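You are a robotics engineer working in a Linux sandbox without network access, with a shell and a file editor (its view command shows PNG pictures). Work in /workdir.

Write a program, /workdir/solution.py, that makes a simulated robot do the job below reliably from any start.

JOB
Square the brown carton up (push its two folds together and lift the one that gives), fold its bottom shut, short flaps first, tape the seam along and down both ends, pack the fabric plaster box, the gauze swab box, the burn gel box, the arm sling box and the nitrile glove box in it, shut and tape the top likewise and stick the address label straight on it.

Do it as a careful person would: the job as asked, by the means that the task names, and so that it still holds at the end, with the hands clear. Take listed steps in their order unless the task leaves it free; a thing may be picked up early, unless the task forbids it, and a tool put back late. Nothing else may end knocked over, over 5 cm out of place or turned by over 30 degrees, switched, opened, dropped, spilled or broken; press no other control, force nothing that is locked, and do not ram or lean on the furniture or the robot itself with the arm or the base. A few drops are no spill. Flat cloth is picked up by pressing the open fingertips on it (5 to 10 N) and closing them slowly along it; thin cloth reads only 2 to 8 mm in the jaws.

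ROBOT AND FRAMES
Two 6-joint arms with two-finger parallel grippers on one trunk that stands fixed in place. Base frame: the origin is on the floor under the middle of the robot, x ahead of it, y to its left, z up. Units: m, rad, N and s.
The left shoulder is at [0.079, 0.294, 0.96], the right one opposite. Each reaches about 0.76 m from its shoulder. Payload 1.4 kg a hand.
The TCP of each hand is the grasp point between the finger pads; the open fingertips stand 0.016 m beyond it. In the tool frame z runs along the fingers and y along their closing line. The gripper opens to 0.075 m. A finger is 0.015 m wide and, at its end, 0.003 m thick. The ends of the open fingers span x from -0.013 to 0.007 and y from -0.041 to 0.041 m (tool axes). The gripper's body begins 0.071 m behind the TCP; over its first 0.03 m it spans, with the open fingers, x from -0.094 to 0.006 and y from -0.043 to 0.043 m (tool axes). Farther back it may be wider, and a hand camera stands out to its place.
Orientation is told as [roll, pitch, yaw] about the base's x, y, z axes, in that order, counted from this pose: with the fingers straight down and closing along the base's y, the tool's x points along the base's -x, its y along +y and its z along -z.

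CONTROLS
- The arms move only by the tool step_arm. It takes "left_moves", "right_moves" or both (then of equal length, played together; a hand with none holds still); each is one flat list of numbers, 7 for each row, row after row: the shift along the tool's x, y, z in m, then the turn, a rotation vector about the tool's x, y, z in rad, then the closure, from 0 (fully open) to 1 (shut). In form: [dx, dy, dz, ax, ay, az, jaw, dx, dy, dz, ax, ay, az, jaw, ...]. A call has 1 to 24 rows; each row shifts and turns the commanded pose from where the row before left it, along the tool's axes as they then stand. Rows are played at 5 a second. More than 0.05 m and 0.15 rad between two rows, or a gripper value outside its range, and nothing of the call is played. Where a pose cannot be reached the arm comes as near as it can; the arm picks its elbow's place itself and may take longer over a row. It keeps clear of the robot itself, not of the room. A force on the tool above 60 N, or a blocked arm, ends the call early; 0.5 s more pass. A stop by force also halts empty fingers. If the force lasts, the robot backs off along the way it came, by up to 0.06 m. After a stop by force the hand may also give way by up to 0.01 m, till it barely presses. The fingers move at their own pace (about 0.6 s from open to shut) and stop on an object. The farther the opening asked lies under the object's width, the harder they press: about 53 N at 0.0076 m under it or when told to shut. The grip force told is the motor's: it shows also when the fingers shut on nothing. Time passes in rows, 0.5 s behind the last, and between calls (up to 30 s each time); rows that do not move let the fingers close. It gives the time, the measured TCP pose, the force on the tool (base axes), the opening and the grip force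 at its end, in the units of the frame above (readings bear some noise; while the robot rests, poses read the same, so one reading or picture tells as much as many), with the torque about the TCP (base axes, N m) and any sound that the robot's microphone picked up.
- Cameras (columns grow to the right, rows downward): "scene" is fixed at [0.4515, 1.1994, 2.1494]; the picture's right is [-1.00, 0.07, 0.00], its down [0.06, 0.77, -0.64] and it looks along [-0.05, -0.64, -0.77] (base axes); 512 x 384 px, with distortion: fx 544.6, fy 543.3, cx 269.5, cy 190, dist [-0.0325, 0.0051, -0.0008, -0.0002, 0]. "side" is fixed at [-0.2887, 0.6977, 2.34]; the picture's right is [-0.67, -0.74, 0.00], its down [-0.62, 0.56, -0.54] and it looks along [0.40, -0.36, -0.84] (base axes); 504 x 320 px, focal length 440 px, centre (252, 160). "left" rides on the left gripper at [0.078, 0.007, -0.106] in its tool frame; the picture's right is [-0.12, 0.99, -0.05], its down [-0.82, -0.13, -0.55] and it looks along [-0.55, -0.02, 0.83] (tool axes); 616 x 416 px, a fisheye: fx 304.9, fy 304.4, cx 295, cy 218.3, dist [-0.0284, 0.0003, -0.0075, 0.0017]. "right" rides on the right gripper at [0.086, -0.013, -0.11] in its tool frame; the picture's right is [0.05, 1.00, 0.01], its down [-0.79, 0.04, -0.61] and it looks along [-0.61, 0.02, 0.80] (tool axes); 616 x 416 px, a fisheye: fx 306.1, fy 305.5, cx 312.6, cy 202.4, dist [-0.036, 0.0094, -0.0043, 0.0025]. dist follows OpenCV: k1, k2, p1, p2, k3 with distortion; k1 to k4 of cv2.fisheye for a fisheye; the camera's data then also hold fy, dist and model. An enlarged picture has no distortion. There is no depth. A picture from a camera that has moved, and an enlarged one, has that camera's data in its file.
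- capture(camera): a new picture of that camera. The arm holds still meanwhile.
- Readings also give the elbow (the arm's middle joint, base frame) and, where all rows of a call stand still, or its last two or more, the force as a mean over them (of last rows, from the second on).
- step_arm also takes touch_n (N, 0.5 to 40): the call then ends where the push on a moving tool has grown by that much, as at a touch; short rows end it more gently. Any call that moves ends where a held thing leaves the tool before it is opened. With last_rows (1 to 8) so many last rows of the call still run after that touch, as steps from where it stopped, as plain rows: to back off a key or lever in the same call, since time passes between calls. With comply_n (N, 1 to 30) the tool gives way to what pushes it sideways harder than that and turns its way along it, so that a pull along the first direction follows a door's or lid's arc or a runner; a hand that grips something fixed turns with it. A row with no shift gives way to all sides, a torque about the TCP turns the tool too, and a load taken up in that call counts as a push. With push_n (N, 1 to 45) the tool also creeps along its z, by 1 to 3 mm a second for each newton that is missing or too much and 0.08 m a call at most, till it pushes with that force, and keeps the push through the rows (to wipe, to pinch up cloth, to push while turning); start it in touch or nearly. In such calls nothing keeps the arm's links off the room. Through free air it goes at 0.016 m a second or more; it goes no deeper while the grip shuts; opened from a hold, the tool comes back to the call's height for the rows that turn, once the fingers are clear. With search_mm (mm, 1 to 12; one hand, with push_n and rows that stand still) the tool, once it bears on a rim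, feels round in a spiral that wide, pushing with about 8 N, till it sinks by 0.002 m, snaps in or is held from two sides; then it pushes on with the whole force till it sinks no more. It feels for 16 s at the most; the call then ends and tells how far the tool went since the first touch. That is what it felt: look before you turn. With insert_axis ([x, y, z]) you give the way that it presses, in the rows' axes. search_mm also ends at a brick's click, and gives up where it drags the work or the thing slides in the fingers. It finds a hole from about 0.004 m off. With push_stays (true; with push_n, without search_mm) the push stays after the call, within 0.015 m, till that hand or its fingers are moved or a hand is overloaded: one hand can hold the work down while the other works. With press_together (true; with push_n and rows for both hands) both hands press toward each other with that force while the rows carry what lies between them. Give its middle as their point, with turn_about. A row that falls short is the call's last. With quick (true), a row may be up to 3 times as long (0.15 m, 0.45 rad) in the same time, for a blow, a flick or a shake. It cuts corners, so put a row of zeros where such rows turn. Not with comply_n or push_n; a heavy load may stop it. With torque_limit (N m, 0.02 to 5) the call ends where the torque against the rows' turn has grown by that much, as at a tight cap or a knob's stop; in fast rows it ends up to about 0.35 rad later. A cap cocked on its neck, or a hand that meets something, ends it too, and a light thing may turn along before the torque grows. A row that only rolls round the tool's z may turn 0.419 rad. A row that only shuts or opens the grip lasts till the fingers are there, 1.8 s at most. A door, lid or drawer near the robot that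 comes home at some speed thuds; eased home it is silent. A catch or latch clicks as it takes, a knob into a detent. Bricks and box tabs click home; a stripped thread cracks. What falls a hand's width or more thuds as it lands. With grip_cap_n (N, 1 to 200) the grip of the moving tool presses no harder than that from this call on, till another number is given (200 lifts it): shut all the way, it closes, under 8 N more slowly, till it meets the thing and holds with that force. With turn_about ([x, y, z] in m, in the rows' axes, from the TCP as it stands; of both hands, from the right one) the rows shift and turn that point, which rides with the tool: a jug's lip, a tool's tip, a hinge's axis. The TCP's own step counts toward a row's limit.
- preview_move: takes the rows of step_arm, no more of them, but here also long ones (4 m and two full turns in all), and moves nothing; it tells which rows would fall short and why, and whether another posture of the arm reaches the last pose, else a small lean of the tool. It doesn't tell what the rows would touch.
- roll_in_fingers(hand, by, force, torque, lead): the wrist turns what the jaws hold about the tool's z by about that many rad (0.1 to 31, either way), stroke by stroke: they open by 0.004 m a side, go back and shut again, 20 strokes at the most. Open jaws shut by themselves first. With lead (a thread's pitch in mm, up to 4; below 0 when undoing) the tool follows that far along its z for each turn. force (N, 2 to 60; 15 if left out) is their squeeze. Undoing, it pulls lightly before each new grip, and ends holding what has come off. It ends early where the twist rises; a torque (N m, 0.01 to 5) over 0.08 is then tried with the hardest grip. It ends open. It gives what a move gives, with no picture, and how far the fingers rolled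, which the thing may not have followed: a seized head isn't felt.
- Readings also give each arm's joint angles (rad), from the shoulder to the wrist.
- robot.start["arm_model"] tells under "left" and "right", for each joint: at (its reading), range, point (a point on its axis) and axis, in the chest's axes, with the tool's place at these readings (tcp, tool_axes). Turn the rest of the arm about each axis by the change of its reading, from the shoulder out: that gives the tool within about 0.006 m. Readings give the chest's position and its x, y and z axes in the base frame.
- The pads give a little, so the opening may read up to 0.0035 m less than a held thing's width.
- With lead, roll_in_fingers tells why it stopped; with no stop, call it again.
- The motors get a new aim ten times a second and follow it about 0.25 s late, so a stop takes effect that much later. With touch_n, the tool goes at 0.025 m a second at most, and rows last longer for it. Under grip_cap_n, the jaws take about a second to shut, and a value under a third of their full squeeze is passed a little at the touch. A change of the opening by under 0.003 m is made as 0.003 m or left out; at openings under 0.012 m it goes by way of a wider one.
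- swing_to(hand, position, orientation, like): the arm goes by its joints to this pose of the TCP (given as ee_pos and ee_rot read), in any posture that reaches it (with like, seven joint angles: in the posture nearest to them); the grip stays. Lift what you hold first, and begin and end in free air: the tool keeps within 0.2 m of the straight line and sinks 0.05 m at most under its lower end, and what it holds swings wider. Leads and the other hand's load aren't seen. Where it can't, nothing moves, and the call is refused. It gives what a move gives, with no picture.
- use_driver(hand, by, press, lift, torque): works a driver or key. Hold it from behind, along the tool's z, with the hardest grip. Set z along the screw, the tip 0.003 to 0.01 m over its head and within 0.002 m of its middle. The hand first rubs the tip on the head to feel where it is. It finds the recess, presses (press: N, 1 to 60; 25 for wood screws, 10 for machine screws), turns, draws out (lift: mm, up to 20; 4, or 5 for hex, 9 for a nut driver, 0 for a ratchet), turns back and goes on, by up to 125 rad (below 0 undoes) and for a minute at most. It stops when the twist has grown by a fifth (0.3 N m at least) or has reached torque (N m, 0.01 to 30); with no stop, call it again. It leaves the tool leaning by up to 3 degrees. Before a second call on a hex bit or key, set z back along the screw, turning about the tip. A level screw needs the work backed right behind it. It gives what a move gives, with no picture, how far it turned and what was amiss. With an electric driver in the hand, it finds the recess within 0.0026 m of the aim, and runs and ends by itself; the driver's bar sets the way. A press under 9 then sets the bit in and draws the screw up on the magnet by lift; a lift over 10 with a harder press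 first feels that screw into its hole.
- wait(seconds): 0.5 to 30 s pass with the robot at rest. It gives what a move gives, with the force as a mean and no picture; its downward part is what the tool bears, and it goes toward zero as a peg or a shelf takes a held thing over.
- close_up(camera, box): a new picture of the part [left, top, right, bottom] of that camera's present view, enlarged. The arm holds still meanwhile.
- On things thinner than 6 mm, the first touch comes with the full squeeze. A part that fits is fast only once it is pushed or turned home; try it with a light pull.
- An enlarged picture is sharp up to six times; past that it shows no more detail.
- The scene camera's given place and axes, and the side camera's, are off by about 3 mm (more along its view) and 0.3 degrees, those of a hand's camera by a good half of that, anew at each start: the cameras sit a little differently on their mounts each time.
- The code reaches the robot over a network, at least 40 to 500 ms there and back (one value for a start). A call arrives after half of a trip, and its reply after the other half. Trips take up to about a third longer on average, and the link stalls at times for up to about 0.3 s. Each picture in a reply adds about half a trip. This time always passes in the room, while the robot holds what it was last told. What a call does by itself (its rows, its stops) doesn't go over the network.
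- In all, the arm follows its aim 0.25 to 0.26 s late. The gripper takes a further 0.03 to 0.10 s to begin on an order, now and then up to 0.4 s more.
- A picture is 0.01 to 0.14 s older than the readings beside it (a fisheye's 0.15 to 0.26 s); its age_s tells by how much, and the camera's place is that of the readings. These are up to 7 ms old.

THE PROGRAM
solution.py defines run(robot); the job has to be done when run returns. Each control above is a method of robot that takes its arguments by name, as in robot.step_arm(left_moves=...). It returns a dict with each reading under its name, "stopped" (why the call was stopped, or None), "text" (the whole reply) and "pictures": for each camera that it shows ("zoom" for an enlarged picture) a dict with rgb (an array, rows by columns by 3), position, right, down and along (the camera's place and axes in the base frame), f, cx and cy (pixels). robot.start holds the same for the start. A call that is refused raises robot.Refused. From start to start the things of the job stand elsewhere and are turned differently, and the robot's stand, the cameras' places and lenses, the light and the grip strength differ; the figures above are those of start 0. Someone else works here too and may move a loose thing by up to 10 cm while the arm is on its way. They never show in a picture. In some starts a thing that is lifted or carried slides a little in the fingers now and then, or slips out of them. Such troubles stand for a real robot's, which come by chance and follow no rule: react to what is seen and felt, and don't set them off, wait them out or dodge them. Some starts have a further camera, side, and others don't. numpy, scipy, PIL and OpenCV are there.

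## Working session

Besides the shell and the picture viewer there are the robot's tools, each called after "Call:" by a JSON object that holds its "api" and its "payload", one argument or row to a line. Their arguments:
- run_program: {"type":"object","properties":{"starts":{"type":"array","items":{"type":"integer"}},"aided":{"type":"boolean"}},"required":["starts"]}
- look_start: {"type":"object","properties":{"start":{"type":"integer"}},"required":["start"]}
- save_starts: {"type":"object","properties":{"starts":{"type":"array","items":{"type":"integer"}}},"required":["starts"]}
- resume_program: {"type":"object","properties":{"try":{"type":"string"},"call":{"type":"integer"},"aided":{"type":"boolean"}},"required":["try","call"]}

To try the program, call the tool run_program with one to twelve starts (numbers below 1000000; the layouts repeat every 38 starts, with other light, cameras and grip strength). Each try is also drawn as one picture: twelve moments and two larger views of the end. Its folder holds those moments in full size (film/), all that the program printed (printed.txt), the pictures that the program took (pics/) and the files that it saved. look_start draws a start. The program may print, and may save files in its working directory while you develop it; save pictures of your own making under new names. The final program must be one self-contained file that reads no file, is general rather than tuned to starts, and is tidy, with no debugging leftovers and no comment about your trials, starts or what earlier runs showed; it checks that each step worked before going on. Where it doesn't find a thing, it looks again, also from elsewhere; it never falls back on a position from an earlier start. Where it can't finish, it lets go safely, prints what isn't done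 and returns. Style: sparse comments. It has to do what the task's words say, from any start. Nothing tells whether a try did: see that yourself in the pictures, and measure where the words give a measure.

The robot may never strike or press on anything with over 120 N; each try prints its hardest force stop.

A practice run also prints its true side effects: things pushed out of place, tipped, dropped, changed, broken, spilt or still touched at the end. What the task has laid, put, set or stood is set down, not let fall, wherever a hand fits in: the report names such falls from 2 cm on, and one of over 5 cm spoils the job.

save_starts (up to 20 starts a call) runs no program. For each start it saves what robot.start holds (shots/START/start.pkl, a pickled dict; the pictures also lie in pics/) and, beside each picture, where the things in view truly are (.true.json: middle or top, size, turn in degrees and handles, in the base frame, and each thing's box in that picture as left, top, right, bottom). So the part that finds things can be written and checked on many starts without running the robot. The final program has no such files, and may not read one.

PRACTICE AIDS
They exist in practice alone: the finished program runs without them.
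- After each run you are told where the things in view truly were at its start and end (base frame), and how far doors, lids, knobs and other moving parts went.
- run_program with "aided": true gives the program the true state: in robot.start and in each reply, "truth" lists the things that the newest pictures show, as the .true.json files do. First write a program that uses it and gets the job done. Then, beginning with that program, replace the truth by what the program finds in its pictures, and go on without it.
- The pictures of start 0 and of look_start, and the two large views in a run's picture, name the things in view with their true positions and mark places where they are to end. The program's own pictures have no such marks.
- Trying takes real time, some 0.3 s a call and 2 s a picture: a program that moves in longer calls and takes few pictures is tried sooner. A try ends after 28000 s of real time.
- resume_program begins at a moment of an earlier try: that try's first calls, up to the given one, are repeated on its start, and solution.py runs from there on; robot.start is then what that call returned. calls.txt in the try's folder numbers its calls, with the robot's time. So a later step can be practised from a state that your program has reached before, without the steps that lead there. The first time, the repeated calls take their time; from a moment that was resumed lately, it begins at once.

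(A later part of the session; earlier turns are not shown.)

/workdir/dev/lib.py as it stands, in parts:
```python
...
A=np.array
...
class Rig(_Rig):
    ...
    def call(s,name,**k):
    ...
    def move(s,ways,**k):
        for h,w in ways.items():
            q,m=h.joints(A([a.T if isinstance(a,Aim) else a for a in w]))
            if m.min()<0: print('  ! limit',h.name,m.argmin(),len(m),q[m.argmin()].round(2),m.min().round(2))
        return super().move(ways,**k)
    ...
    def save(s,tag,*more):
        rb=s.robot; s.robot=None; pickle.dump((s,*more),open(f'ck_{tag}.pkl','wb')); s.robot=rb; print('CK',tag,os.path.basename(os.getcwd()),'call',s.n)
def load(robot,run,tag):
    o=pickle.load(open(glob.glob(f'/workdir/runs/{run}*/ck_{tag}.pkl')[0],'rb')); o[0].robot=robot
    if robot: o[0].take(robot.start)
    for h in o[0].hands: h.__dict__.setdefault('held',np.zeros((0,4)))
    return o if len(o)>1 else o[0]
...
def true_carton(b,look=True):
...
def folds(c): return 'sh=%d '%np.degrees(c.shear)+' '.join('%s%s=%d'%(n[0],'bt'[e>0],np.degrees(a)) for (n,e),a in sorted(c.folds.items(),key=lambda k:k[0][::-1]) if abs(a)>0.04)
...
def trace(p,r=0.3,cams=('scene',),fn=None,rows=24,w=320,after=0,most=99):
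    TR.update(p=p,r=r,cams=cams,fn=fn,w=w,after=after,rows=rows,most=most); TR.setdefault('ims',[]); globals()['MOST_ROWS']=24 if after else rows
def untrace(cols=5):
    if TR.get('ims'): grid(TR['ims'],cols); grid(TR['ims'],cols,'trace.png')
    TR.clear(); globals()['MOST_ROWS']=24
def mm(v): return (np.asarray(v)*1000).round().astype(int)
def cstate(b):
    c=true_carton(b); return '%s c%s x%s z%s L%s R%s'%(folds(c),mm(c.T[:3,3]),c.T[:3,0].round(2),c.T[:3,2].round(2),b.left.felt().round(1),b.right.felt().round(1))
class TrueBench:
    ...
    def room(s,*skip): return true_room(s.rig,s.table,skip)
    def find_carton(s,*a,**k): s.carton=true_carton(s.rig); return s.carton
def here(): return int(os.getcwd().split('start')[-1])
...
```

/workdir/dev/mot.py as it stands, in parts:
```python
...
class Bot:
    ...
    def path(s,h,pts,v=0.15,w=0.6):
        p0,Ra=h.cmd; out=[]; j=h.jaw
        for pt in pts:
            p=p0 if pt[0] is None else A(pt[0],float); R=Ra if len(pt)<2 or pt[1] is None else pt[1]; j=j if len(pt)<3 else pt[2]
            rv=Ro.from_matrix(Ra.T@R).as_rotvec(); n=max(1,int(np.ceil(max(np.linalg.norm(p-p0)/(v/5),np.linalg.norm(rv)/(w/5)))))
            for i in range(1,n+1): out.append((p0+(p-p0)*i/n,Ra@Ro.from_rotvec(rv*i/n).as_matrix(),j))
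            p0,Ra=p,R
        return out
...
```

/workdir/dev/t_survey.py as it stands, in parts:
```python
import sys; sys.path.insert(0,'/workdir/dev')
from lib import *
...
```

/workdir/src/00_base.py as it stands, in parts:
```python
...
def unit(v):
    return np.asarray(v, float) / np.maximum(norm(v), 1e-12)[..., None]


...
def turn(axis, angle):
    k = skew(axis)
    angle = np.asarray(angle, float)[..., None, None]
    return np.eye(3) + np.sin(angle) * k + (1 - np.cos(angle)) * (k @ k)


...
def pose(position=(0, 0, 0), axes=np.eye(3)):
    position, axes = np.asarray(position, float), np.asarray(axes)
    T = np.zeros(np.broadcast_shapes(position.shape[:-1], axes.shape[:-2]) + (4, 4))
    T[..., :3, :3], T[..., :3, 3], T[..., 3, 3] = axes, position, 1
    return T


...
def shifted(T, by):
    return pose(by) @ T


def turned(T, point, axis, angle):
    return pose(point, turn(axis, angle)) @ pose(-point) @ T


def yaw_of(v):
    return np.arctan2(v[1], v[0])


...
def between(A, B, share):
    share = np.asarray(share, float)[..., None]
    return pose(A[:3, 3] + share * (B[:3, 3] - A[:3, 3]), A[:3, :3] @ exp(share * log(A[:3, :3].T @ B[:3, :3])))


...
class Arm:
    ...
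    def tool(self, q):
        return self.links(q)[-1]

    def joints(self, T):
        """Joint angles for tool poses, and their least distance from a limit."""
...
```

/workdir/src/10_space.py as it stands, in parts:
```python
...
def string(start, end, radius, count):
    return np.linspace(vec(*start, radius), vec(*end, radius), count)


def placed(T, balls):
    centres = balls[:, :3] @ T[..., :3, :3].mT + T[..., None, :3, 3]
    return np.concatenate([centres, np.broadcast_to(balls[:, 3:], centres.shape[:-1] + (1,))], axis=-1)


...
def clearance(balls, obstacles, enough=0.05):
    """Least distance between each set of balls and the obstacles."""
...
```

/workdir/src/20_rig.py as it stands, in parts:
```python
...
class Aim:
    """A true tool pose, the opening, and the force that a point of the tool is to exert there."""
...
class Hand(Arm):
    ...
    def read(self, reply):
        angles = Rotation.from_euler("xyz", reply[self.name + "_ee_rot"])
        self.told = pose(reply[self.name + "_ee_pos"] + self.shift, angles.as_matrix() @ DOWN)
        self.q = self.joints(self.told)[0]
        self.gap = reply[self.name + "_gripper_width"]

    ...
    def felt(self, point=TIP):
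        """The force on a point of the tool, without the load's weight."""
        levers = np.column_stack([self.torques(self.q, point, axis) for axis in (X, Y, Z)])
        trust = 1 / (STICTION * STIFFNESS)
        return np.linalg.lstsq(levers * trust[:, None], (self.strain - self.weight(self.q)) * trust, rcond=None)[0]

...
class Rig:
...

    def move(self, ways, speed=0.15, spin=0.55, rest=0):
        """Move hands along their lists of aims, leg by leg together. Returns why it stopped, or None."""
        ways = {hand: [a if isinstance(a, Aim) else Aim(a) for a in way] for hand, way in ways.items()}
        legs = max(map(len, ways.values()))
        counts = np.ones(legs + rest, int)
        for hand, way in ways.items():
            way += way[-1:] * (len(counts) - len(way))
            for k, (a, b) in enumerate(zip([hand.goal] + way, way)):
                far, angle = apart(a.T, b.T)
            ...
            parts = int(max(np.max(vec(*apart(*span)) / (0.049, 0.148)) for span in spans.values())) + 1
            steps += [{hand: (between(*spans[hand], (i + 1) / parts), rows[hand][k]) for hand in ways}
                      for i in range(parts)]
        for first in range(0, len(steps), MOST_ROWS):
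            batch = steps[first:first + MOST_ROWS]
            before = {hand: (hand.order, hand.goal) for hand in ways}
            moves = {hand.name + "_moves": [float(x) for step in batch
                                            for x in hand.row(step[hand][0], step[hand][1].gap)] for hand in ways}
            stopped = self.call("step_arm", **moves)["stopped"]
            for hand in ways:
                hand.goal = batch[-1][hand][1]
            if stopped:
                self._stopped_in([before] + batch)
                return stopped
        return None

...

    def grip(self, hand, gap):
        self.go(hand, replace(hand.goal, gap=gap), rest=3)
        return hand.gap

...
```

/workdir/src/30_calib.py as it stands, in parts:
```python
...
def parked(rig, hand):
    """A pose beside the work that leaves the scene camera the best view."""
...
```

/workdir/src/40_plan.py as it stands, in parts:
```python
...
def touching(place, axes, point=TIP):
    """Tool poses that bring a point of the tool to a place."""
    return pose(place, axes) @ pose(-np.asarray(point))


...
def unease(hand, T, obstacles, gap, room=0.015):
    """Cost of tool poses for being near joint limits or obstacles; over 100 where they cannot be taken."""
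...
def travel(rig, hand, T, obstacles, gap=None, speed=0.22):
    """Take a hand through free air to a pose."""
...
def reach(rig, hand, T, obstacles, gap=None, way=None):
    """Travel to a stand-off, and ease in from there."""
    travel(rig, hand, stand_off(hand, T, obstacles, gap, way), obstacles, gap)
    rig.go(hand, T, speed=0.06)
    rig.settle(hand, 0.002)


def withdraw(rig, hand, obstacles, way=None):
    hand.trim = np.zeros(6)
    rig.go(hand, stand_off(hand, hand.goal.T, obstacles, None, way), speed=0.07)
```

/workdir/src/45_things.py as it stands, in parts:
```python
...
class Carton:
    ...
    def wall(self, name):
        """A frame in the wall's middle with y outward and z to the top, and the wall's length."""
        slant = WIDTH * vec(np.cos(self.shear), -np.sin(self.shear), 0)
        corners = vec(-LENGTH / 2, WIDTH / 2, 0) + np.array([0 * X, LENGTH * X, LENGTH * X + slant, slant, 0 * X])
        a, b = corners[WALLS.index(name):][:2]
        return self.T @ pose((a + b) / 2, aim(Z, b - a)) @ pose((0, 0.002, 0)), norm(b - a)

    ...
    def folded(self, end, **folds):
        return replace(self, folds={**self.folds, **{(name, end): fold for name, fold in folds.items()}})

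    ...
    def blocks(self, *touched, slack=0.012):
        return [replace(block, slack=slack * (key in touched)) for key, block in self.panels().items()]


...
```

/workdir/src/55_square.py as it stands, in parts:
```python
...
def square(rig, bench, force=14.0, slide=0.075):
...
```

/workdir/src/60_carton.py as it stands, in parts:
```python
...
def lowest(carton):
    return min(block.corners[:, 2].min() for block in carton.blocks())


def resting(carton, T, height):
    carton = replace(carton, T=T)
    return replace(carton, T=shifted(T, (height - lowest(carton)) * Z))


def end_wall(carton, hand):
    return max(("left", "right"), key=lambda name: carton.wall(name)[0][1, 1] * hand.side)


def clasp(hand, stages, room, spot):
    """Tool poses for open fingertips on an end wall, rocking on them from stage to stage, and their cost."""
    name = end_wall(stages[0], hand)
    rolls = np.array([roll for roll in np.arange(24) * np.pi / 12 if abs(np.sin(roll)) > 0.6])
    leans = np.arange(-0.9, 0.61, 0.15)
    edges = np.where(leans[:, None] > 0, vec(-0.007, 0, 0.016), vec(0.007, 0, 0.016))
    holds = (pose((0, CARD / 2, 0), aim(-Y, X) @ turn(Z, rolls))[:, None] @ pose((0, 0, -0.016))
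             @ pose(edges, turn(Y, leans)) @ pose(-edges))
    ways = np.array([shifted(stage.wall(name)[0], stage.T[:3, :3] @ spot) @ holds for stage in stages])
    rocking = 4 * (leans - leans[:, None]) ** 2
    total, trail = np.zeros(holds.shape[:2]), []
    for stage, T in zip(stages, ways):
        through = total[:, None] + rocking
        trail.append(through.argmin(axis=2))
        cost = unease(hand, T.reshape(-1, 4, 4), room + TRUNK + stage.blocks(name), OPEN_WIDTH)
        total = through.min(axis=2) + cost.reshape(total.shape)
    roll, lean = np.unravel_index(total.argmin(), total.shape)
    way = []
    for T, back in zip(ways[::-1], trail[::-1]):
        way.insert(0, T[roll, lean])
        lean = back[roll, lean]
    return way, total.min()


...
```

Call:
{"api": "resume_program", "payload": {
  "try": "033_start30",
  "call": 66,
  "aided": true
}}

```text
start 30: the program ran to its end; ended at 135 s after 76 calls; force stops 0; side effects: rc carton left top is still touched; picture: runs/039_start30/film.png
truly, at the start (base frame, m): brown carton middle [0.361, -0.005, 0.746], turned -88.0 degrees; fabric plaster box middle [0.604, -0.515, 0.756], turned -148.0 degrees; brown carton inside top [0.317, -0.007, 0.823], turned -88.0 degrees; gauze swab box middle [0.336, 0.217, 0.762], turned -99.0 degrees; burn gel box middle [0.359, 0.325, 0.758], turned -162.0 degrees; arm sling box middle [0.453, 0.254, 0.758], turned -43.0 degrees; nitrile glove box middle [0.254, -0.473, 0.759], turned 69.0 degrees; address label middle [0.66, 0.171, 0.819], turned -98.0 degrees; red tape gun middle [0.393, -0.344, 0.773], turned -47.0 degrees; brown carton right bottom flap middle [0.282, -0.192, 0.748], turned to -0.0 degrees (shut 90.0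, open 0.0); brown carton right wall middle [0.367, -0.19, 0.748], turned to 2.0 degrees (shut 90.0, open 0.0); brown carton back bottom flap middle [0.277, -0.157, 0.754], turned to 0.0 degrees (shut 90.0, open 0.0); brown carton back wall middle [0.366, -0.155, 0.754], turned to 178.0 degrees (shut 90.0, open 0.0); brown carton back top flap middle [0.455, -0.152, 0.754], turned to 0.0 degrees (shut 90.0, open 0.0)
truly, at the end (base frame, m): brown carton middle [0.385, 0.086, 0.745], turned -74.0 degrees; fabric plaster box middle [0.604, -0.515, 0.756], turned -148.0 degrees; brown carton inside top [0.342, 0.074, 0.822], turned -74.0 degrees; gauze swab box middle [0.33, 0.229, 0.762], turned -97.0 degrees; burn gel box middle [0.359, 0.325, 0.758], turned -162.0 degrees; arm sling box middle [0.449, 0.266, 0.758], turned -45.0 degrees; nitrile glove box middle [0.254, -0.473, 0.759], turned 69.0 degrees; address label middle [0.66, 0.171, 0.819], turned -98.0 degrees; brown carton left top flap middle [0.452, 0.161, 0.797], turned to 0.9 degrees (shut 90.0, open 0.0); brown carton left wall middle [0.37, 0.138, 0.797], turned to 40.0 degrees (shut 90.0, open 0.0); brown carton front top flap middle [0.47, 0.11, 0.746], turned to 1.2 degrees (shut 90.0, open 0.0); brown carton back top flap middle [0.502, 0.0, 0.845], turned to 1.5 degrees (shut 90.0, open 0.0); brown carton right wall middle [0.431, -0.076, 0.794], turned to 40.0 degrees (shut 90.0, open 0.0); brown carton right bottom flap middle [0.349, -0.099, 0.794], turned to 0.0 degrees (shut 90.0, open 0.0); brown carton back wall middle [0.416, -0.024, 0.846], turned to 140.0 degrees (shut 90.0, open 0.0); brown carton right top flap middle [0.513, -0.053, 0.794], turned to -0.0 degrees (shut 90.0, open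 0.0)
truly, parts that move: brown carton right bottom flap turns from 90 (shut) to 0 (open) degrees: -0 at the start, -0 to -0 on the way, 0 at the end; brown carton right wall turns from 90 (shut) to 0 (open) degrees: 2 at the start, 2 to 70.7 on the way, 40 at the end; brown carton back bottom flap turns from 90 (shut) to 0 (open) degrees: 0 at the start, 0 to 0.1 on the way, 0.1 at the end; brown carton back wall turns from 90 (shut) to 0 (open) degrees: 178 at the start, 45 to 178 on the way, 140 at the end; brown carton back top flap turns from 90 (shut) to 0 (open) degrees: 0 at the start, 0 to 2 on the way, 1.5 at the end; brown carton left wall turns from 90 (shut) to 0 (open) degrees: 2 at the start, 2 to 135 on the way, 40 at the end; brown carton left top flap turns from 90 (shut) to 0 (open) degrees: 0 at the start, 0 to 0.9 on the way, 0.9 at the end; brown carton left bottom flap turns from 90 (shut) to 0 (open) degrees: 0 at the start, 0 to 0 on the way, -0 at the end
CK sq 039_start30 call 93
6 [(array([ 0.6, -0.6, -0.6]), array([-0.4, -0.8,  0.4])), (array([-0. , -0.9, -0.5]), array([-0. , -0.5,  0.9])), (array([-0.2, -0.9, -0.2]), array([ 0.7, -0.3,  0.7]))]
4 [(array([ 0.5,  0.8, -0.3]), array([-0.7,  0.5,  0.4])), (array([ 0.2,  0.8, -0.5]), array([-0.2,  0.5,  0.8])), (array([-0.2,  0.9, -0.4]), array([0.5, 0.4, 0.8]))]
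97 sh=88  c[361 -50 822] x[ 0.02 -1.    0.  ] z[ 1.    0.02 -0.  ] L[ 0.7 -0.6 -0. ] R[-0.3 -0.2 -0.4] e[  0   0   1  -5 -29 -87]
101 sh=88  c[361 -49 822] x[ 0.02 -1.    0.  ] z[ 1.    0.02 -0.  ] L[ 0.9  4.2 -0.5] R[-0.  -6.1 -0.2] e[  1 -27   0  -4  26   0]
105 sh=84  c[361 -43 830] x[ 0.02 -1.    0.07] z[ 1.    0.02 -0.  ] L[-0.2  5.2  0.2] R[-0.4 -6.3 -0.6] e[ 0 -3 18 -2  1 15]
109 sh=70  c[373 -16 843] x[ 0.12 -0.97  0.2 ] z[0.99 0.13 0.  ] L[-0.2  1.1 -0.8] R[-1.7 -4.4 -0.7] e[ 9 -5 38  8  8 34]
113 sh=68  c[376   4 838] x[ 0.12 -0.99  0.12] z[ 0.99  0.11 -0.03] L[-0.5  2.1 -0.9] R[-0.4 -2.7 -0.2] e[10 -3 23  8 10 25]
117 sh=73  c[382   9 822] x[ 0.12 -0.99  0.  ] z[0.99 0.12 0.  ] L[-0.4  0.4 -0.4] R[-1.6 -1.   0.1] e[ 8 -6 14  7 15 20]
121 sh=73  c[382   9 822] x[ 0.12 -0.99  0.  ] z[0.99 0.12 0.  ] L[-1.   0.7 -0.1] R[-0.3 -0.4  0.2] e[ 9 -7  4  9 15 10]
125 sh=72  c[385   9 824] x[ 0.12 -0.99  0.  ] z[ 0.99  0.12 -0.04] L[-1.7  0.3  1.7] R[-0.5 -0.7  0.3] e[ 10 -11   3  10  15  -1]
129 sh=69 ft=5 c[390  11 827] x[ 0.12 -0.99  0.01] z[ 0.99  0.12 -0.09] L[-3.7  0.6  8.7] R[-0.1 -3.8  1.4] e[ 19 -12  17  14   9 -15]
133 sh=67 ft=5 c[393  14 830] x[ 0.11 -0.99  0.01] z[ 0.99  0.11 -0.12] L[-4.8  0.9 10.7] R[-1.3 -4.6  2.8] e[ 13 -16  37   4   5   2]
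137 sh=40  c[385  86 822] x[ 0.27 -0.96  0.  ] z[ 0.96  0.27 -0.  ] L[-0.9 -0.5  2.6] R[-0.2 -0.6  0.4] e[  3  23   6   0 -26   1]
CK up 039_start30 call 142
```

View /workdir/view/a.png

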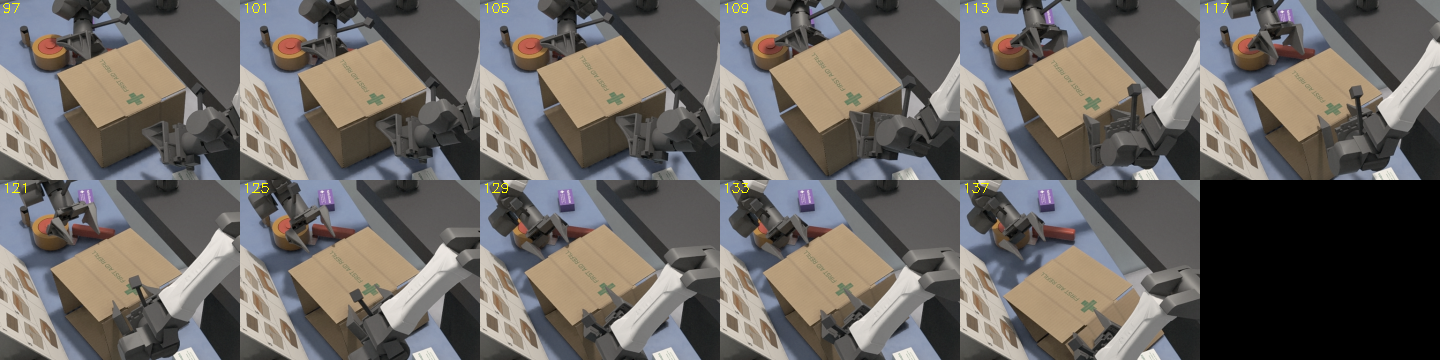

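```bash
cd /workdir && cat > solution.py <<'E'
import sys; sys.path.insert(0,'/workdir/dev')
from lib import *
def run(robot):
    b,w=load(robot,'039_start30','sq'); c=w.carton; room=w.room()
    st=[c,replace(c,T=shifted(c.T,0.03*Z))]
    ways={h:clasp(h,st,room,vec(0,-0.015,0))[0] for h in b.hands}; print([(ways[h][0][:3,2].round(1),ways[h][0][:3,0].round(1)) for h in b.hands])
    out={h:c.wall(end_wall(c,h))[0][:3,1] for h in b.hands}
    for h in b.hands: travel(b,h,shifted(ways[h][0],0.025*out[h]),room+c.blocks(),0.075)
    def go(z,f,rest=0):
        b.move({h:[Aim(shifted(ways[h][0],z*Z),None,-f*out[h])] for h in b.hands},speed=0.03,rest=rest)
        k=true_carton(b); print(z,f,folds(k),mm(k.T[:3,3]),k.T[:3,0].round(2),'tips',mm([at(inv(k.wall(end_wall(k,h))[0])@h.T,(0,0,.016)) for h in b.hands]).ravel(),A([h.felt() for h in b.hands]).round(1).ravel())
    go(0,0); go(0,10); go(0.01,10); go(0.03,10); go(0.03,10,15)
    for f in (8,6,5,4,3,2,1.5,1): go(0.03,f,5)
E
```

```text
(no output)
```

Call:
{"api": "resume_program", "payload": {
  "try": "039_start30",
  "call": 93,
  "aided": true
}}

```text
start 30: the program ran to its end; ended at 143 s after 43 calls; force stops 0; side effects: rc carton right is still touched; rc carton left is still touched; picture: runs/040_start30/film.png
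truly, at the start (base frame, m): brown carton middle [0.361, -0.005, 0.746], turned -88.0 degrees; fabric plaster box middle [0.604, -0.515, 0.756], turned -148.0 degrees; brown carton inside top [0.317, -0.007, 0.823], turned -88.0 degrees; gauze swab box middle [0.336, 0.217, 0.762], turned -99.0 degrees; burn gel box middle [0.359, 0.325, 0.758], turned -162.0 degrees; arm sling box middle [0.453, 0.254, 0.758], turned -43.0 degrees; nitrile glove box middle [0.254, -0.473, 0.759], turned 69.0 degrees; address label middle [0.66, 0.171, 0.819], turned -98.0 degrees; red tape gun middle [0.393, -0.344, 0.773], turned -47.0 degrees; brown carton right bottom flap middle [0.282, -0.192, 0.748], turned to -0.0 degrees (shut 90.0, open 0.0); brown carton right wall middle [0.367, -0.19, 0.748], turned to 2.0 degrees (shut 90.0, open 0.0); brown carton back bottom flap middle [0.277, -0.157, 0.754], turned to 0.0 degrees (shut 90.0, open 0.0); brown carton back wall middle [0.366, -0.155, 0.754], turned to 178.0 degrees (shut 90.0, open 0.0); brown carton back top flap middle [0.455, -0.152, 0.754], turned to 0.0 degrees (shut 90.0, open 0.0)
truly, at the end (base frame, m): brown carton middle [0.365, -0.051, 0.759], turned -92.0 degrees; fabric plaster box middle [0.604, -0.515, 0.756], turned -148.0 degrees; gauze swab box middle [0.334, 0.222, 0.762], turned -98.0 degrees; burn gel box middle [0.359, 0.325, 0.758], turned -162.0 degrees; arm sling box middle [0.453, 0.254, 0.758], turned -43.0 degrees; nitrile glove box middle [0.254, -0.473, 0.759], turned 69.0 degrees; address label middle [0.66, 0.171, 0.819], turned -98.0 degrees; brown carton right wall middle [0.361, -0.161, 0.849], turned to 83.3 degrees (shut 90.0, open 0.0); brown carton left wall middle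 [0.369, 0.061, 0.822], turned to 83.3 degrees (shut 90.0, open 0.0); brown carton right bottom flap middle [0.276, -0.158, 0.849], turned to 0.0 degrees (shut 90.0, open 0.0); brown carton right top flap middle [0.446, -0.165, 0.849], turned to -0.0 degrees (shut 90.0, open 0.0); brown carton left top flap middle [0.454, 0.057, 0.822], turned to -0.0 degrees (shut 90.0, open 0.0); brown carton left bottom flap middle [0.284, 0.064, 0.822], turned to -0.0 degrees (shut 90.0, open 0.0); brown carton back wall middle [0.365, -0.05, 0.912], turned to 96.7 degrees (shut 90.0, open 0.0); brown carton back top flap middle [0.454, -0.053, 0.912], turned to 0.0 degrees (shut 90.0, open 0.0); brown carton back bottom flap middle [0.276, -0.046, 0.912], turned to 0.1 degrees (shut 90.0, open 0.0)
truly, parts that move: brown carton right bottom flap turns from 90 (shut) to 0 (open) degrees: -0 at the start, -0 to -0 on the way, 0 at the end; brown carton right wall turns from 90 (shut) to 0 (open) degrees: 2 at the start, 2 to 83.3 on the way, 83.3 at the end; brown carton back bottom flap turns from 90 (shut) to 0 (open) degrees: 0 at the start, 0 to 0.1 on the way, 0.1 at the end; brown carton back wall turns from 90 (shut) to 0 (open) degrees: 178 at the start, 45 to 178 on the way, 96.7 at the end; brown carton back top flap turns from 90 (shut) to 0 (open) degrees: 0 at the start, 0 to 0 on the way, 0 at the end; brown carton left wall turns from 90 (shut) to 0 (open) degrees: 2 at the start, 2 to 135 on the way, 83.3 at the end; brown carton left top flap turns from 90 (shut) to 0 (open) degrees: 0 at the start, 0 to 0 on the way, -0 at the end; brown carton left bottom flap turns from 90 (shut) to 0 (open) degrees: 0 at the start, 0 to 0 on the way, -0 at the end
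[(array([-0.5, -0.7, -0.5]), array([ 0.5, -0.7,  0.5])), (array([ 0.5,  0.8, -0.3]), array([-0.7,  0.5,  0.4]))]
0 0 sh=88  [361 -50 822] [ 0.02 -1.    0.  ] tips [-15   9   1  16   5  -3] [-0.5  1.2  0.4 -2.6 -2.2 -1.4]
0 10 sh=88  [361 -48 822] [ 0.01 -1.    0.  ] tips [-18   4   1  14   6  -3] [ -1.    9.4  -0.2  -0.4 -10.6  -0.7]
0.01 10 sh=85  [362 -45 828] [ 0.01 -1.    0.05] tips [-28   4   0  15   6  -3] [ -1.    9.   -0.   -0.9 -10.7  -1.1]
0.03 10 sh=80  [363 -38 837] [-0.03 -0.99  0.15] tips [-49   2  -4  15   5  -3] [-0.7  8.2 -0.1 -0.9 -9.1 -0.9]
0.03 10 sh=80  [363 -38 837] [-0.03 -0.99  0.15] tips [-49   2  -4  15   5  -3] [-0.7  8.2 -0.1 -0.9 -9.2 -0.9]
0.03 8 sh=81  [364 -38 838] [-0.05 -0.99  0.15] tips [-51   0  -6  16   5  -3] [-0.7  6.4  0.2 -0.2 -6.5  0.2]
0.03 6 sh=81  [364 -39 838] [-0.05 -0.99  0.15] tips [-52   0  -6  15   5  -4] [-0.5  4.4  0.4 -1.9 -5.2 -1.1]
0.03 5 sh=81  [364 -39 838] [-0.05 -0.99  0.15] tips [-52   0  -5  16   5  -4] [-0.3  3.3  0.3 -1.6 -4.1 -0.7]
0.03 4 sh=81  [364 -39 837] [-0.05 -0.99  0.15] tips [-53   0  -4  16   5  -4] [-0.2  2.3  0.4 -2.7 -3.7 -1.8]
0.03 3 sh=82  [365 -40 837] [-0.05 -0.99  0.14] tips [-54   0  -6  16   5  -4] [-0.6  1.7  0.9 -1.8 -2.4 -1.2]
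0.03 2 sh=82  [364 -40 837] [-0.04 -0.99  0.14] tips [-54   0  -5  16   5  -4] [-0.4  0.7  0.8 -2.5 -1.9 -1.7]
0.03 1.5 sh=82  [365 -41 836] [-0.04 -0.99  0.14] tips [-54   0  -7  16   6  -4] [-0.7  0.4  1.2 -2.  -1.3 -1.7]
0.03 1 sh=83  [365 -42 835] [-0.04 -0.99  0.12] tips [-54   1  -7  19   6  -3] [-0.6  0.   1.1 -2.2 -1.5 -1.6]
```

```bash
cd /workdir && cat > solution.py <<'E'
import sys; sys.path.insert(0,'/workdir/dev')
from lib import *
def run(robot):
    b,w=load(robot,'039_start30','sq'); room=w.room()
    for lean,gap in ((-15,.075),(-45,.075),(0,.075),(-30,.075),(-45,0),(-15,0),(-15,.075)):
        c=true_carton(b); ways={}
        for h in b.hands:
            H=pose((0,CARD/2,0),aim(-Y,X)@turn(Z,np.arange(24)*np.pi/12))@pose((0,0,-.016))@pose((.007,0,.016),turn(Y,rad(lean)))@pose((-.007,0,-.016))
            H=H[np.abs(H[:,0,1])>0.6]
            T=shifted(c.wall(end_wall(c,h))[0],0.015*Z)@H; k=unease(h,T,room+TRUNK,.075); ways[h]=T[k.argmin()]
            if k.min()>50: print('bad',h.name,k.min())
        out={h:c.wall(end_wall(c,h))[0][:3,1] for h in b.hands}
        for h in b.hands: travel(b,h,shifted(ways[h],0.025*out[h]),room+c.blocks(),gap)
        def go(z,f,off=0,look=True):
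            b.move({h:[Aim(shifted(ways[h],z*Z+off*out[h]),None,-f*out[h])] for h in b.hands},speed=0.03)
            if look: k=true_carton(b); return k,A([at(inv(k.wall(end_wall(k,h))[0])@h.T,(0,0,.016)) for h in b.hands])
        go(0,0,look=False); k,p=go(0,8); k2,p2=go(0.02,8)
        print(lean,gap,[ways[h][:3,2].round(1) for h in b.hands],folds(k),folds(k2),'slide',mm(p2-p).ravel(),'y',mm(p[:,1]))
        go(0,8,look=False); go(0,0,0.025,False)
E
```

```text
(no output)
```

Call:
{"api": "resume_program", "payload": {
  "try": "039_start30",
  "call": 93,
  "aided": true
}}

```text
start 30: the program crashed; ended at 132 s after 19 calls; force stops 0; side effects: none; picture: runs/041_start30/film.png
truly, at the start (base frame, m): brown carton middle [0.361, -0.005, 0.746], turned -88.0 degrees; fabric plaster box middle [0.604, -0.515, 0.756], turned -148.0 degrees; brown carton inside top [0.317, -0.007, 0.823], turned -88.0 degrees; gauze swab box middle [0.336, 0.217, 0.762], turned -99.0 degrees; burn gel box middle [0.359, 0.325, 0.758], turned -162.0 degrees; arm sling box middle [0.453, 0.254, 0.758], turned -43.0 degrees; nitrile glove box middle [0.254, -0.473, 0.759], turned 69.0 degrees; address label middle [0.66, 0.171, 0.819], turned -98.0 degrees; red tape gun middle [0.393, -0.344, 0.773], turned -47.0 degrees; brown carton right bottom flap middle [0.282, -0.192, 0.748], turned to -0.0 degrees (shut 90.0, open 0.0); brown carton right wall middle [0.367, -0.19, 0.748], turned to 2.0 degrees (shut 90.0, open 0.0); brown carton back bottom flap middle [0.277, -0.157, 0.754], turned to 0.0 degrees (shut 90.0, open 0.0); brown carton back wall middle [0.366, -0.155, 0.754], turned to 178.0 degrees (shut 90.0, open 0.0); brown carton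 back top flap middle [0.455, -0.152, 0.754], turned to 0.0 degrees (shut 90.0, open 0.0)
truly, at the end (base frame, m): brown carton middle [0.353, -0.001, 0.745], turned -88.0 degrees; fabric plaster box middle [0.604, -0.515, 0.756], turned -148.0 degrees; brown carton inside top [0.309, -0.003, 0.822], turned -88.0 degrees; gauze swab box middle [0.327, 0.223, 0.762], turned -101.0 degrees; burn gel box middle [0.359, 0.325, 0.758], turned -162.0 degrees; arm sling box middle [0.453, 0.254, 0.758], turned -43.0 degrees; nitrile glove box middle [0.254, -0.473, 0.759], turned 69.0 degrees; address label middle [0.66, 0.171, 0.819], turned -98.0 degrees; brown carton left wall middle [0.351, 0.07, 0.812], turned to 57.5 degrees (shut 90.0, open 0.0); brown carton right top flap middle [0.444, -0.15, 0.809], turned to 0.0 degrees (shut 90.0, open 0.0); brown carton right wall middle [0.359, -0.153, 0.81], turned to 57.5 degrees (shut 90.0, open 0.0); brown carton left bottom flap middle [0.266, 0.067, 0.812], turned to -0.0 degrees (shut 90.0, open 0.0); brown carton left top flap middle [0.436, 0.073, 0.812], turned to -0.0 degrees (shut 90.0, open 0.0); brown carton back top flap middle [0.445, -0.078, 0.876], turned to 0.0 degrees (shut 90.0, open 0.0); brown carton back wall middle [0.356, -0.081, 0.876], turned to 122.5 degrees (shut 90.0, open 0.0); brown carton right bottom flap middle [0.274, -0.156, 0.809], turned to 0.0 degrees (shut 90.0, open 0.0)
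truly, parts that move: brown carton right bottom flap turns from 90 (shut) to 0 (open) degrees: -0 at the start, -0 to -0 on the way, 0 at the end; brown carton right wall turns from 90 (shut) to 0 (open) degrees: 2 at the start, 2 to 88.4 on the way, 57.5 at the end; brown carton back bottom flap turns from 90 (shut) to 0 (open) degrees: 0 at the start, 0 to 0.1 on the way, 0.1 at the end; brown carton back wall turns from 90 (shut) to 0 (open) degrees: 178 at the start, 91.6 to 178 on the way, 122.5 at the end; brown carton back top flap turns from 90 (shut) to 0 (open) degrees: 0 at the start, 0 to 0 on the way, 0 at the end; brown carton right top flap turns from 90 (shut) to 0 (open) degrees: -0 at the start, -0 to -0 on the way, 0 at the end; brown carton left wall turns from 90 (shut) to 0 (open) degrees: 88.4 at the start, 56.9 to 88.4 on the way, 57.5 at the end; brown carton left top flap turns from 90 (shut) to 0 (open) degrees: -0 at the start, -0 to -0 on the way, -0 at the end
bad right 110.47334414992235
-15 0.075 [array([ 0.2, -1. , -0.2]), array([ 0.2,  1. , -0.1])] sh=60  sh=63  slide [-15  -3   1  -1   1   0] y [ 16 -11]
bad right 10000.0
  ! limit right 16 17 [-0.13  1.52  1.14  1.99 -0.88  0.69] -0.46
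  stopped 112 stopped in row 22 (right hand): the arm was blocked (forearm on something outside); the commanded pose is now the measured one
Traceback (most recent call last):
  File "solution.py", line 13, in run
    for h in b.hands: travel(b,h,shifted(ways[h],0.025*out[h]),room+c.blocks(),gap)
                      ~~~~~~^^^^^^^^^^^^^^^^^^^^^^^^^^^^^^^^^^^^^^^^^^^^^^^^^^^^^^^
  File "/workdir/src/40_plan.py", line 122, in travel
    raise Failed("the %s arm met something on its way" % hand.name)
lib.Failed: the right arm met something on its way
```

```bash
cd /workdir
cat > solution.py <<'E'
import sys; sys.path.insert(0,'/workdir/dev')
from lib import *
def run(robot):
    b=load(robot,f'033_start{here()}','cal'); w=TrueBench(b,here()); c=w.carton; room=w.room()+c.blocks(); L,R=b.hands
    p=vec(.37,-.2,w.table+.01); T=touching(p,turn(X,.3)@DOWN); reach(b,R,T,room,0,Z); b.go(R,Aim(T,None,-15*Z))
    for lean,tilt,gap in ((0,0,.05),(-15,0,.05),(-30,0,.05),(-45,0,.05),(20,0,.05),(0,0,0),(-30,0,0),(-10,20,0),(-10,-35,0)):
        rd=unit(vec(.36-.06,.03-.3,0)); side=np.cross(Z,rd); Rm=turn(Z,yaw_of(rd))@DOWN@turn(Y,rad(lean))@turn(X,rad(tilt))
        T=touching(vec(.36,.03,w.table+.01),Rm); reach(b,L,shifted(T,.004*Z),room,gap,Z); b.go(L,Aim(T,None,-5*Z)); o=[]
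        for d in (.01,.02,.04):
            b.go(L,Aim(shifted(T,d*side),None,-5*Z),speed=.02); f=L.felt(); o.append('%d:%.1f/%.1f'%((L.T[:3,3]-T[:3,3])@side*1000,f@side,f[2]))
        print(lean,tilt,gap,*o); b.go(L,shifted(L.T,.02*Z))
E
```

```text
(no output)
```

Call:
{"api": "resume_program", "payload": {
  "try": "033_start30",
  "call": 66,
  "aided": true
}}

```text
start 30: the program ran to its end; ended at 187 s after 88 calls; force stops 0; side effects: rc carton back is still touched; picture: runs/042_start30/film.png
truly, at the start (base frame, m): brown carton middle [0.361, -0.005, 0.746], turned -88.0 degrees; fabric plaster box middle [0.604, -0.515, 0.756], turned -148.0 degrees; brown carton inside top [0.317, -0.007, 0.823], turned -88.0 degrees; gauze swab box middle [0.336, 0.217, 0.762], turned -99.0 degrees; burn gel box middle [0.359, 0.325, 0.758], turned -162.0 degrees; arm sling box middle [0.453, 0.254, 0.758], turned -43.0 degrees; nitrile glove box middle [0.254, -0.473, 0.759], turned 69.0 degrees; address label middle [0.66, 0.171, 0.819], turned -98.0 degrees; red tape gun middle [0.393, -0.344, 0.773], turned -47.0 degrees; brown carton right bottom flap middle [0.282, -0.192, 0.748], turned to -0.0 degrees (shut 90.0, open 0.0); brown carton right wall middle [0.367, -0.19, 0.748], turned to 2.0 degrees (shut 90.0, open 0.0); brown carton back bottom flap middle [0.277, -0.157, 0.754], turned to 0.0 degrees (shut 90.0, open 0.0); brown carton back wall middle [0.366, -0.155, 0.754], turned to 178.0 degrees (shut 90.0, open 0.0); brown carton back top flap middle [0.455, -0.152, 0.754], turned to 0.0 degrees (shut 90.0, open 0.0)
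truly, at the end (base frame, m): brown carton middle [0.411, -0.004, 0.749], turned -107.0 degrees; fabric plaster box middle [0.604, -0.515, 0.756], turned -148.0 degrees; brown carton inside top [0.368, 0.007, 0.826], turned -107.0 degrees; gauze swab box middle [0.336, 0.217, 0.762], turned -99.0 degrees; burn gel box middle [0.359, 0.325, 0.758], turned -162.0 degrees; arm sling box middle [0.453, 0.254, 0.758], turned -43.0 degrees; nitrile glove box middle [0.254, -0.473, 0.759], turned 69.0 degrees; address label middle [0.66, 0.171, 0.819], turned -98.0 degrees; brown carton left bottom flap middle [0.341, 0.055, 0.757], turned to 0.0 degrees (shut 90.0, open 0.0); brown carton left wall middle [0.422, 0.029, 0.757], turned to 2.0 degrees (shut 90.0, open 0.0); brown carton back wall middle [0.367, -0.147, 0.753], turned to 178.0 degrees (shut 90.0, open 0.0); brown carton front bottom flap middle [0.327, 0.023, 0.749], turned to 0.0 degrees (shut 90.0, open 0.0); brown carton back top flap middle [0.452, -0.174, 0.753], turned to 0.0 degrees (shut 90.0, open 0.0); brown carton right bottom flap middle [0.275, -0.155, 0.745], turned to 0.0 degrees (shut 90.0, open 0.0); brown carton back bottom flap middle [0.282, -0.121, 0.753], turned to 0.0 degrees (shut 90.0, open 0.0); brown carton left top flap middle [0.503, 0.004, 0.757], turned to 0.0 degrees (shut 90.0, open 0.0)
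truly, parts that move: brown carton right bottom flap turns from 90 (shut) to 0 (open) degrees: -0 at the start, -0 to -0 on the way, 0 at the end; brown carton right wall turns from 90 (shut) to 0 (open) degrees: 2 at the start, 2 to 2 on the way, 2 at the end; brown carton back bottom flap turns from 90 (shut) to 0 (open) degrees: 0 at the start, 0 to 0 on the way, 0 at the end; brown carton back wall turns from 90 (shut) to 0 (open) degrees: 178 at the start, 178 to 178 on the way, 178 at the end; brown carton back top flap turns from 90 (shut) to 0 (open) degrees: 0 at the start, 0 to 0 on the way, 0 at the end; brown carton front top flap turns from 90 (shut) to 0 (open) degrees: 0 at the start, 0 to 0.1 on the way, 0.1 at the end; brown carton front bottom flap turns from 90 (shut) to 0 (open) degrees: 0 at the start, 0 to 0 on the way, 0 at the end; brown carton left wall turns from 90 (shut) to 0 (open) degrees: 2 at the start, 2 to 2 on the way, 2 at the end
0 0 0.05 1:-0.8/6.5 2:-2.1/6.2 16:-3.4/7.3
-15 0 0.05 2:-0.6/8.5 3:-1.9/7.3 19:-2.8/7.4
-30 0 0.05 1:-0.7/10.4 3:-1.8/8.1 18:-2.9/5.7
-45 0 0.05 8:-0.1/8.3 18:-0.1/5.8 39:-0.2/7.3
  ! limit left 28 29 [-0.73  1.42  0.39  1.68 -0.    0.  ] -0.15
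  ! limit left 0 1 [-0.73  1.43  0.44  1.62 -0.    0.  ] -0.08
  ! limit left 0 1 [-0.73  1.43  0.44  1.62 -0.    0.  ] -0.08
  ! limit left 0 1 [-0.73  1.43  0.44  1.62 -0.    0.  ] -0.08
  ! limit left 0 1 [-0.73  1.43  0.44  1.62 -0.    0.  ] -0.08
  ! limit left 0 1 [-0.73  1.44  0.45  1.6  -0.    0.  ] -0.07
  ! limit left 0 1 [-0.71  1.44  0.44  1.61 -0.01  0.02] -0.07
  ! limit left 0 1 [-0.69  1.45  0.43  1.61 -0.01  0.04] -0.08
  ! limit left 0 1 [-0.65  1.48  0.37  1.64 -0.03  0.08] -0.11
20 0 0.05 0:-1.8/22.1 2:-2.6/22.8 12:-3.7/24.1
  ! limit left 0 1 [-0.69  1.45  0.24  1.57  0.04  0.07] -0.03
  ! limit left 0 1 [-0.69  1.45  0.24  1.57  0.04  0.07] -0.03
0 0 0 2:-0.7/6.7 2:-2.1/6.7 16:-3.4/7.0
-30 0 0 3:-0.7/10.0 3:-2.0/8.5 14:-3.7/7.5
-10 20 0 0:-0.5/8.3 0:-2.6/6.4 13:-3.7/7.0
-10 -35 0 3:-2.1/11.8 3:-4.3/13.6 18:-4.5/11.3
```

```bash
cd /workdir
python3 - <<'E'
p='/workdir/src/20_rig.py'; s=open(p).read()
s=s.replace("def move(self, ways, speed=0.15, spin=0.55, rest=0):","def move(self, ways, speed=0.15, spin=0.55, rest=0, **options):")
s=s.replace("""self.call("step_arm", **moves)""","""self.call("step_arm", **moves, **options)""")
s=s.replace("""    def grip(self, hand, gap):
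        self.go(hand, replace(hand.goal, gap=gap), rest=3)""","""    def grip(self, hand, gap, force=200):
        self.go(hand, replace(hand.goal, gap=gap), rest=3 if force == 200 else 7, grip_cap_n=force)""")
open(p,'w').write(s)
p='/workdir/src/60_carton.py'; s=open(p).read()
s=s.replace("leans = np.arange(-0.9, 0.61, 0.15)","leans = np.arange(-0.45, 0.46, 0.15)")
s+='''

def carton_balls(carton):
    """Balls along the carton's outermost edges."""
    edges = [carton.flap(name, end) for name, end in product(WALLS, (BOTTOM, TOP))]
    return np.vstack([placed(T, string((-length / 2, 0, z), (length / 2, 0, z), 0.004, 7))
                      for T, length in edges for z in (0, FLAP)])


def rolling_way(hand, lying, standing, room):
    """Tool poses that stand a lying carton up: pinch the upper flap, lift, and roll half a turn about the slanting fingers."""
    end = BOTTOM if standing.T[2, 2] < 0 else TOP
    name = max(WALLS, key=lambda wall: lying.wall(wall)[0][2, 1])
    best = (None, None, np.inf)
    for slant, flip in product(np.arange(-0.45, 0.46, 0.15), (0, np.pi)):
        hold = pose((0, 0, FLAP - 0.028), turn(Y, slant) @ DOWN @ turn(Z, flip))
        held = placed(inv(lying.flap(name, end, -0.2)[0] @ hold), carton_balls(lying.folded(end, **{name: -0.2})))
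        ends, total = [], slant ** 2
        for carton, bends in ((lying, vec(0.25, 0.4, 0.55, 0.7, 0.85)), (standing, vec(0.25, 0.35, 0.45, 0.55, 0.65))):
            T = carton.flap(name, end, -bends)[0] @ hold
            cost = unease(hand, T, room + TRUNK, 0.05) + 4 * bends ** 2
            ends.append(T[cost.argmin()])
            total += cost.min()
        if total > min(best[2], 100):
            continue
        axes = hand.tool(np.linspace(*hand.joints(np.array(ends))[0], 13))[:, :3, :3]
        places = np.linspace(ends[0][:3, 3], ends[1][:3, 3], 13)
        for back, clear in product((0, 0.04, 0.08), (0.04, 0.08, 0.11)):
            way = pose(places - back * unit(ends[0][:3, 2] * (1, 1, 0)), axes)
            way[:, 2, 3] += np.maximum(lowest(lying) + clear - placed(way, held)[..., 2].min(axis=1), 0)
            free = clearance(placed(way, held), room + TRUNK, 0.04).min()
            cost = total + unease(hand, way, room + TRUNK, 0).max() + 10 * (back + clear) + 10 * (1 - free / 0.04) ** 2
            if cost + 100 * (free < 0.01) < best[2]:
                best = ([ends[0], *way, ends[1]], at(lying.flap(name, end)[0], hold[:3, 3]), cost + 100 * (free < 0.01))
    return best


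def stand_up(rig, bench, hand, standing):
    lying, room = bench.carton, bench.room()
    way, flap, _ = rolling_way(hand, lying, standing, room)
    before = pose(flap, way[0][:3, :3])
    reach(rig, hand, before, room + lying.blocks(), 0.06)
    rig.go(hand, Aim(between(before, way[0], 0.5), 0.03), Aim(way[0], 0.014), speed=0.03)
    print(rig.grip(hand, 0, 30))
    for k in (1, 4, 7, 10):
        rig.go(hand, *way[k:k + 3 + (k == 10)], speed=0.1, spin=0.5)
    rig.go(hand, Aim(way[-1], None, -1.5 * Z), speed=0.04)
    rig.go(hand, way[-1])
    rig.grip(hand, 0.05)
    withdraw(rig, hand, room + standing.blocks())
'''
open(p,'w').write(s)
E
cat > dev/t.py <<'E'
from lib import *
b,w=load(None,'039_start30','sq'); c=w.carton
for dx,dy,yaw in ((0,0,0),(-.05,0,0),(.1,0,0),(.15,.15,0),(.05,-.1,0),(0,0,20),(0,0,-20)):
  k=replace(c,T=turned(shifted(c.T,vec(dx,dy,0)),c.T[:3,3]+(dx,dy,0),Z,rad(yaw)))
  s=resting(k,pose(k.T[:3,3]+0.04*X,np.column_stack([Y,X,-Z])),w.table)
  o=[]
  for h in b.hands:
    t=time.time(); way,_,cost=rolling_way(h,k,s,w.room()[:1] if dx>0 else w.room()); o+=[h.name,round(cost,1)]
    if way: o+=[way[0][:3,2].round(1),way[-1][:3,2].round(1),round(max(T[2,3] for T in way)-w.table,2),round(time.time()-t,1)]
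  print(dx,dy,yaw,*o)
E
cd dev; python3 t.py
```

```text
0 0 0 left inf right inf
-0.05 0 0 left inf right inf
0.1 0 0 left 4.8 [ 1.  -0.1 -0.2] [ 0.5  0.1 -0.8] 0.27 0.1 right 2.6 [ 1.   0.  -0.2] [ 0.2  0.  -1. ] 0.3 0.1
0.15 0.15 0 left 2.1 [ 1.   0.  -0.2] [ 0.2  0.  -1. ] 0.3 0.2 right inf
0.05 -0.1 0 left inf right 2.4 [ 0.9 -0.3 -0.2] [ 0.2  0.3 -0.9] 0.29 0.1
0 0 20 left inf right 6.2 [ 0.9  0.2 -0.4] [ 0.2  0.1 -1. ] 0.33 0.2
0 0 -20 left 6.3 [ 0.9 -0.5 -0.2] [ 0.4  0.1 -0.9] 0.28 0.1 right inf
```

```bash
cd /workdir && cat > dev/t.py <<'E'
from lib import *
b,w=load(None,'039_start30','sq'); c=w.carton; h=b.right
for dx in (0,-.05):
 k=replace(c,T=shifted(c.T,vec(dx,0.05,0)))
 s=resting(k,pose(k.T[:3,3]+0.04*X,np.column_stack([Y,X,-Z])),w.table)
 for x0 in (0,.07):
  for flip in (0,np.pi):
    row=[]
    for slant in np.arange(-.9,.91,.3):
        hold = pose((x0, 0, FLAP - 0.028), turn(Y, slant) @ DOWN @ turn(Z, flip))
        a=unease(h,k.flap('back',BOTTOM,-np.arange(.1,1.2,.15))[0]@hold,w.room()[:1]+TRUNK,.05)
        yaws=[y for y in range(-90,91,15) if unease(h,turned(s.flap('back',BOTTOM,-np.arange(.15,.7,.1))[0],s.T[:3,3],Z,rad(y))@hold,w.room()[:1]+TRUNK,.05).min()<100]
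        row.append('%s %s'%(''.join('#' if x<100 else '.' for x in a),(yaws[0],yaws[-1]) if yaws else '-'))
    print(dx,x0,mm(at(k.flap('back',BOTTOM)[0],(x0,0,0))[1]),int(flip),*row,sep='|')
E
cd dev; python3 t.py
```

```text
0|0|-5|0|........ (-90, 30)|........ (-75, 45)|........ (-45, 45)|........ (-15, 60)|.#...... (0, 60)|..#..... (15, 75)|..##.... (30, 75)
0|0|-5|3|........ (15, 45)|........ (15, 60)|..###### (15, 75)|.####### (30, 90)|..###### (30, 90)|..###### (45, 90)|..###### (45, 90)
0|0.07|-75|0|........ (-90, 45)|........ (-60, 45)|........ (-30, 60)|........ (0, 60)|........ (15, 75)|....###. (30, 75)|....#### (45, 75)
0|0.07|-75|3|........ (15, 60)|...####. (30, 75)|..###### (30, 90)|.####### (30, 90)|..###### (45, 90)|..###### (45, 90)|....#### (60, 90)
-0.05|0|-5|0|........ (-90, 30)|........ (-90, 45)|........ (-60, 60)|........ (-15, 60)|........ (0, 75)|........ (30, 75)|........ (45, 75)
-0.05|0|-5|3|........ (15, 60)|........ (-90, 75)|...##### (30, 90)|...##### (30, 90)|...##### (30, 90)|...##### (45, 90)|...##### (60, 90)
-0.05|0.07|-75|0|........ (-90, 45)|........ (-75, 60)|........ (-30, 60)|........ (0, 75)|........ (15, 75)|........ (30, 75)|........ (45, 90)
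-0.05|0.07|-75|3|........ (30, 60)|........ (30, 75)|...##### (30, 90)|...##### (45, 90)|...##### (45, 90)|...##### (60, 90)|....#### (60, 90)
```

```bash
cd /workdir && cat > solution.py <<'E'
import sys; sys.path.insert(0,'/workdir/dev')
from lib import *
def run(robot):
    b,w=load(robot,'039_start30','sq'); c=w.carton
    if 'carton leaflet' not in b.T: b.T['carton leaflet']=dict(name='carton leaflet',centre=[.66,-.09,.876],yaw=-95,size=[.42,.193,.265])
    for yaw in (20,30,40,50):
        s=resting(c,pose((.41,-.06,0),turn(Z,rad(yaw))@np.column_stack([Y,X,-Z])),w.table); cost=rolling_way(b.right,c,s,w.room())[2]; print(yaw,cost)
        if cost<20: break
    if robot is None: return
    travel(b,b.left,parked(b,b.left),w.room()+c.blocks())
    trace(c.T[:3,3]+0.08*Z,0.33,fn=lambda:cstate(b),after=b.n+3,w=240)
    try: stand_up(b,w,b.right,s); w.find_carton(); b.save('up',w)
    finally: untrace(6)
E
python3 -c "
import solution; solution.run(None)"
```

```text
20 3.4916668049222714
```

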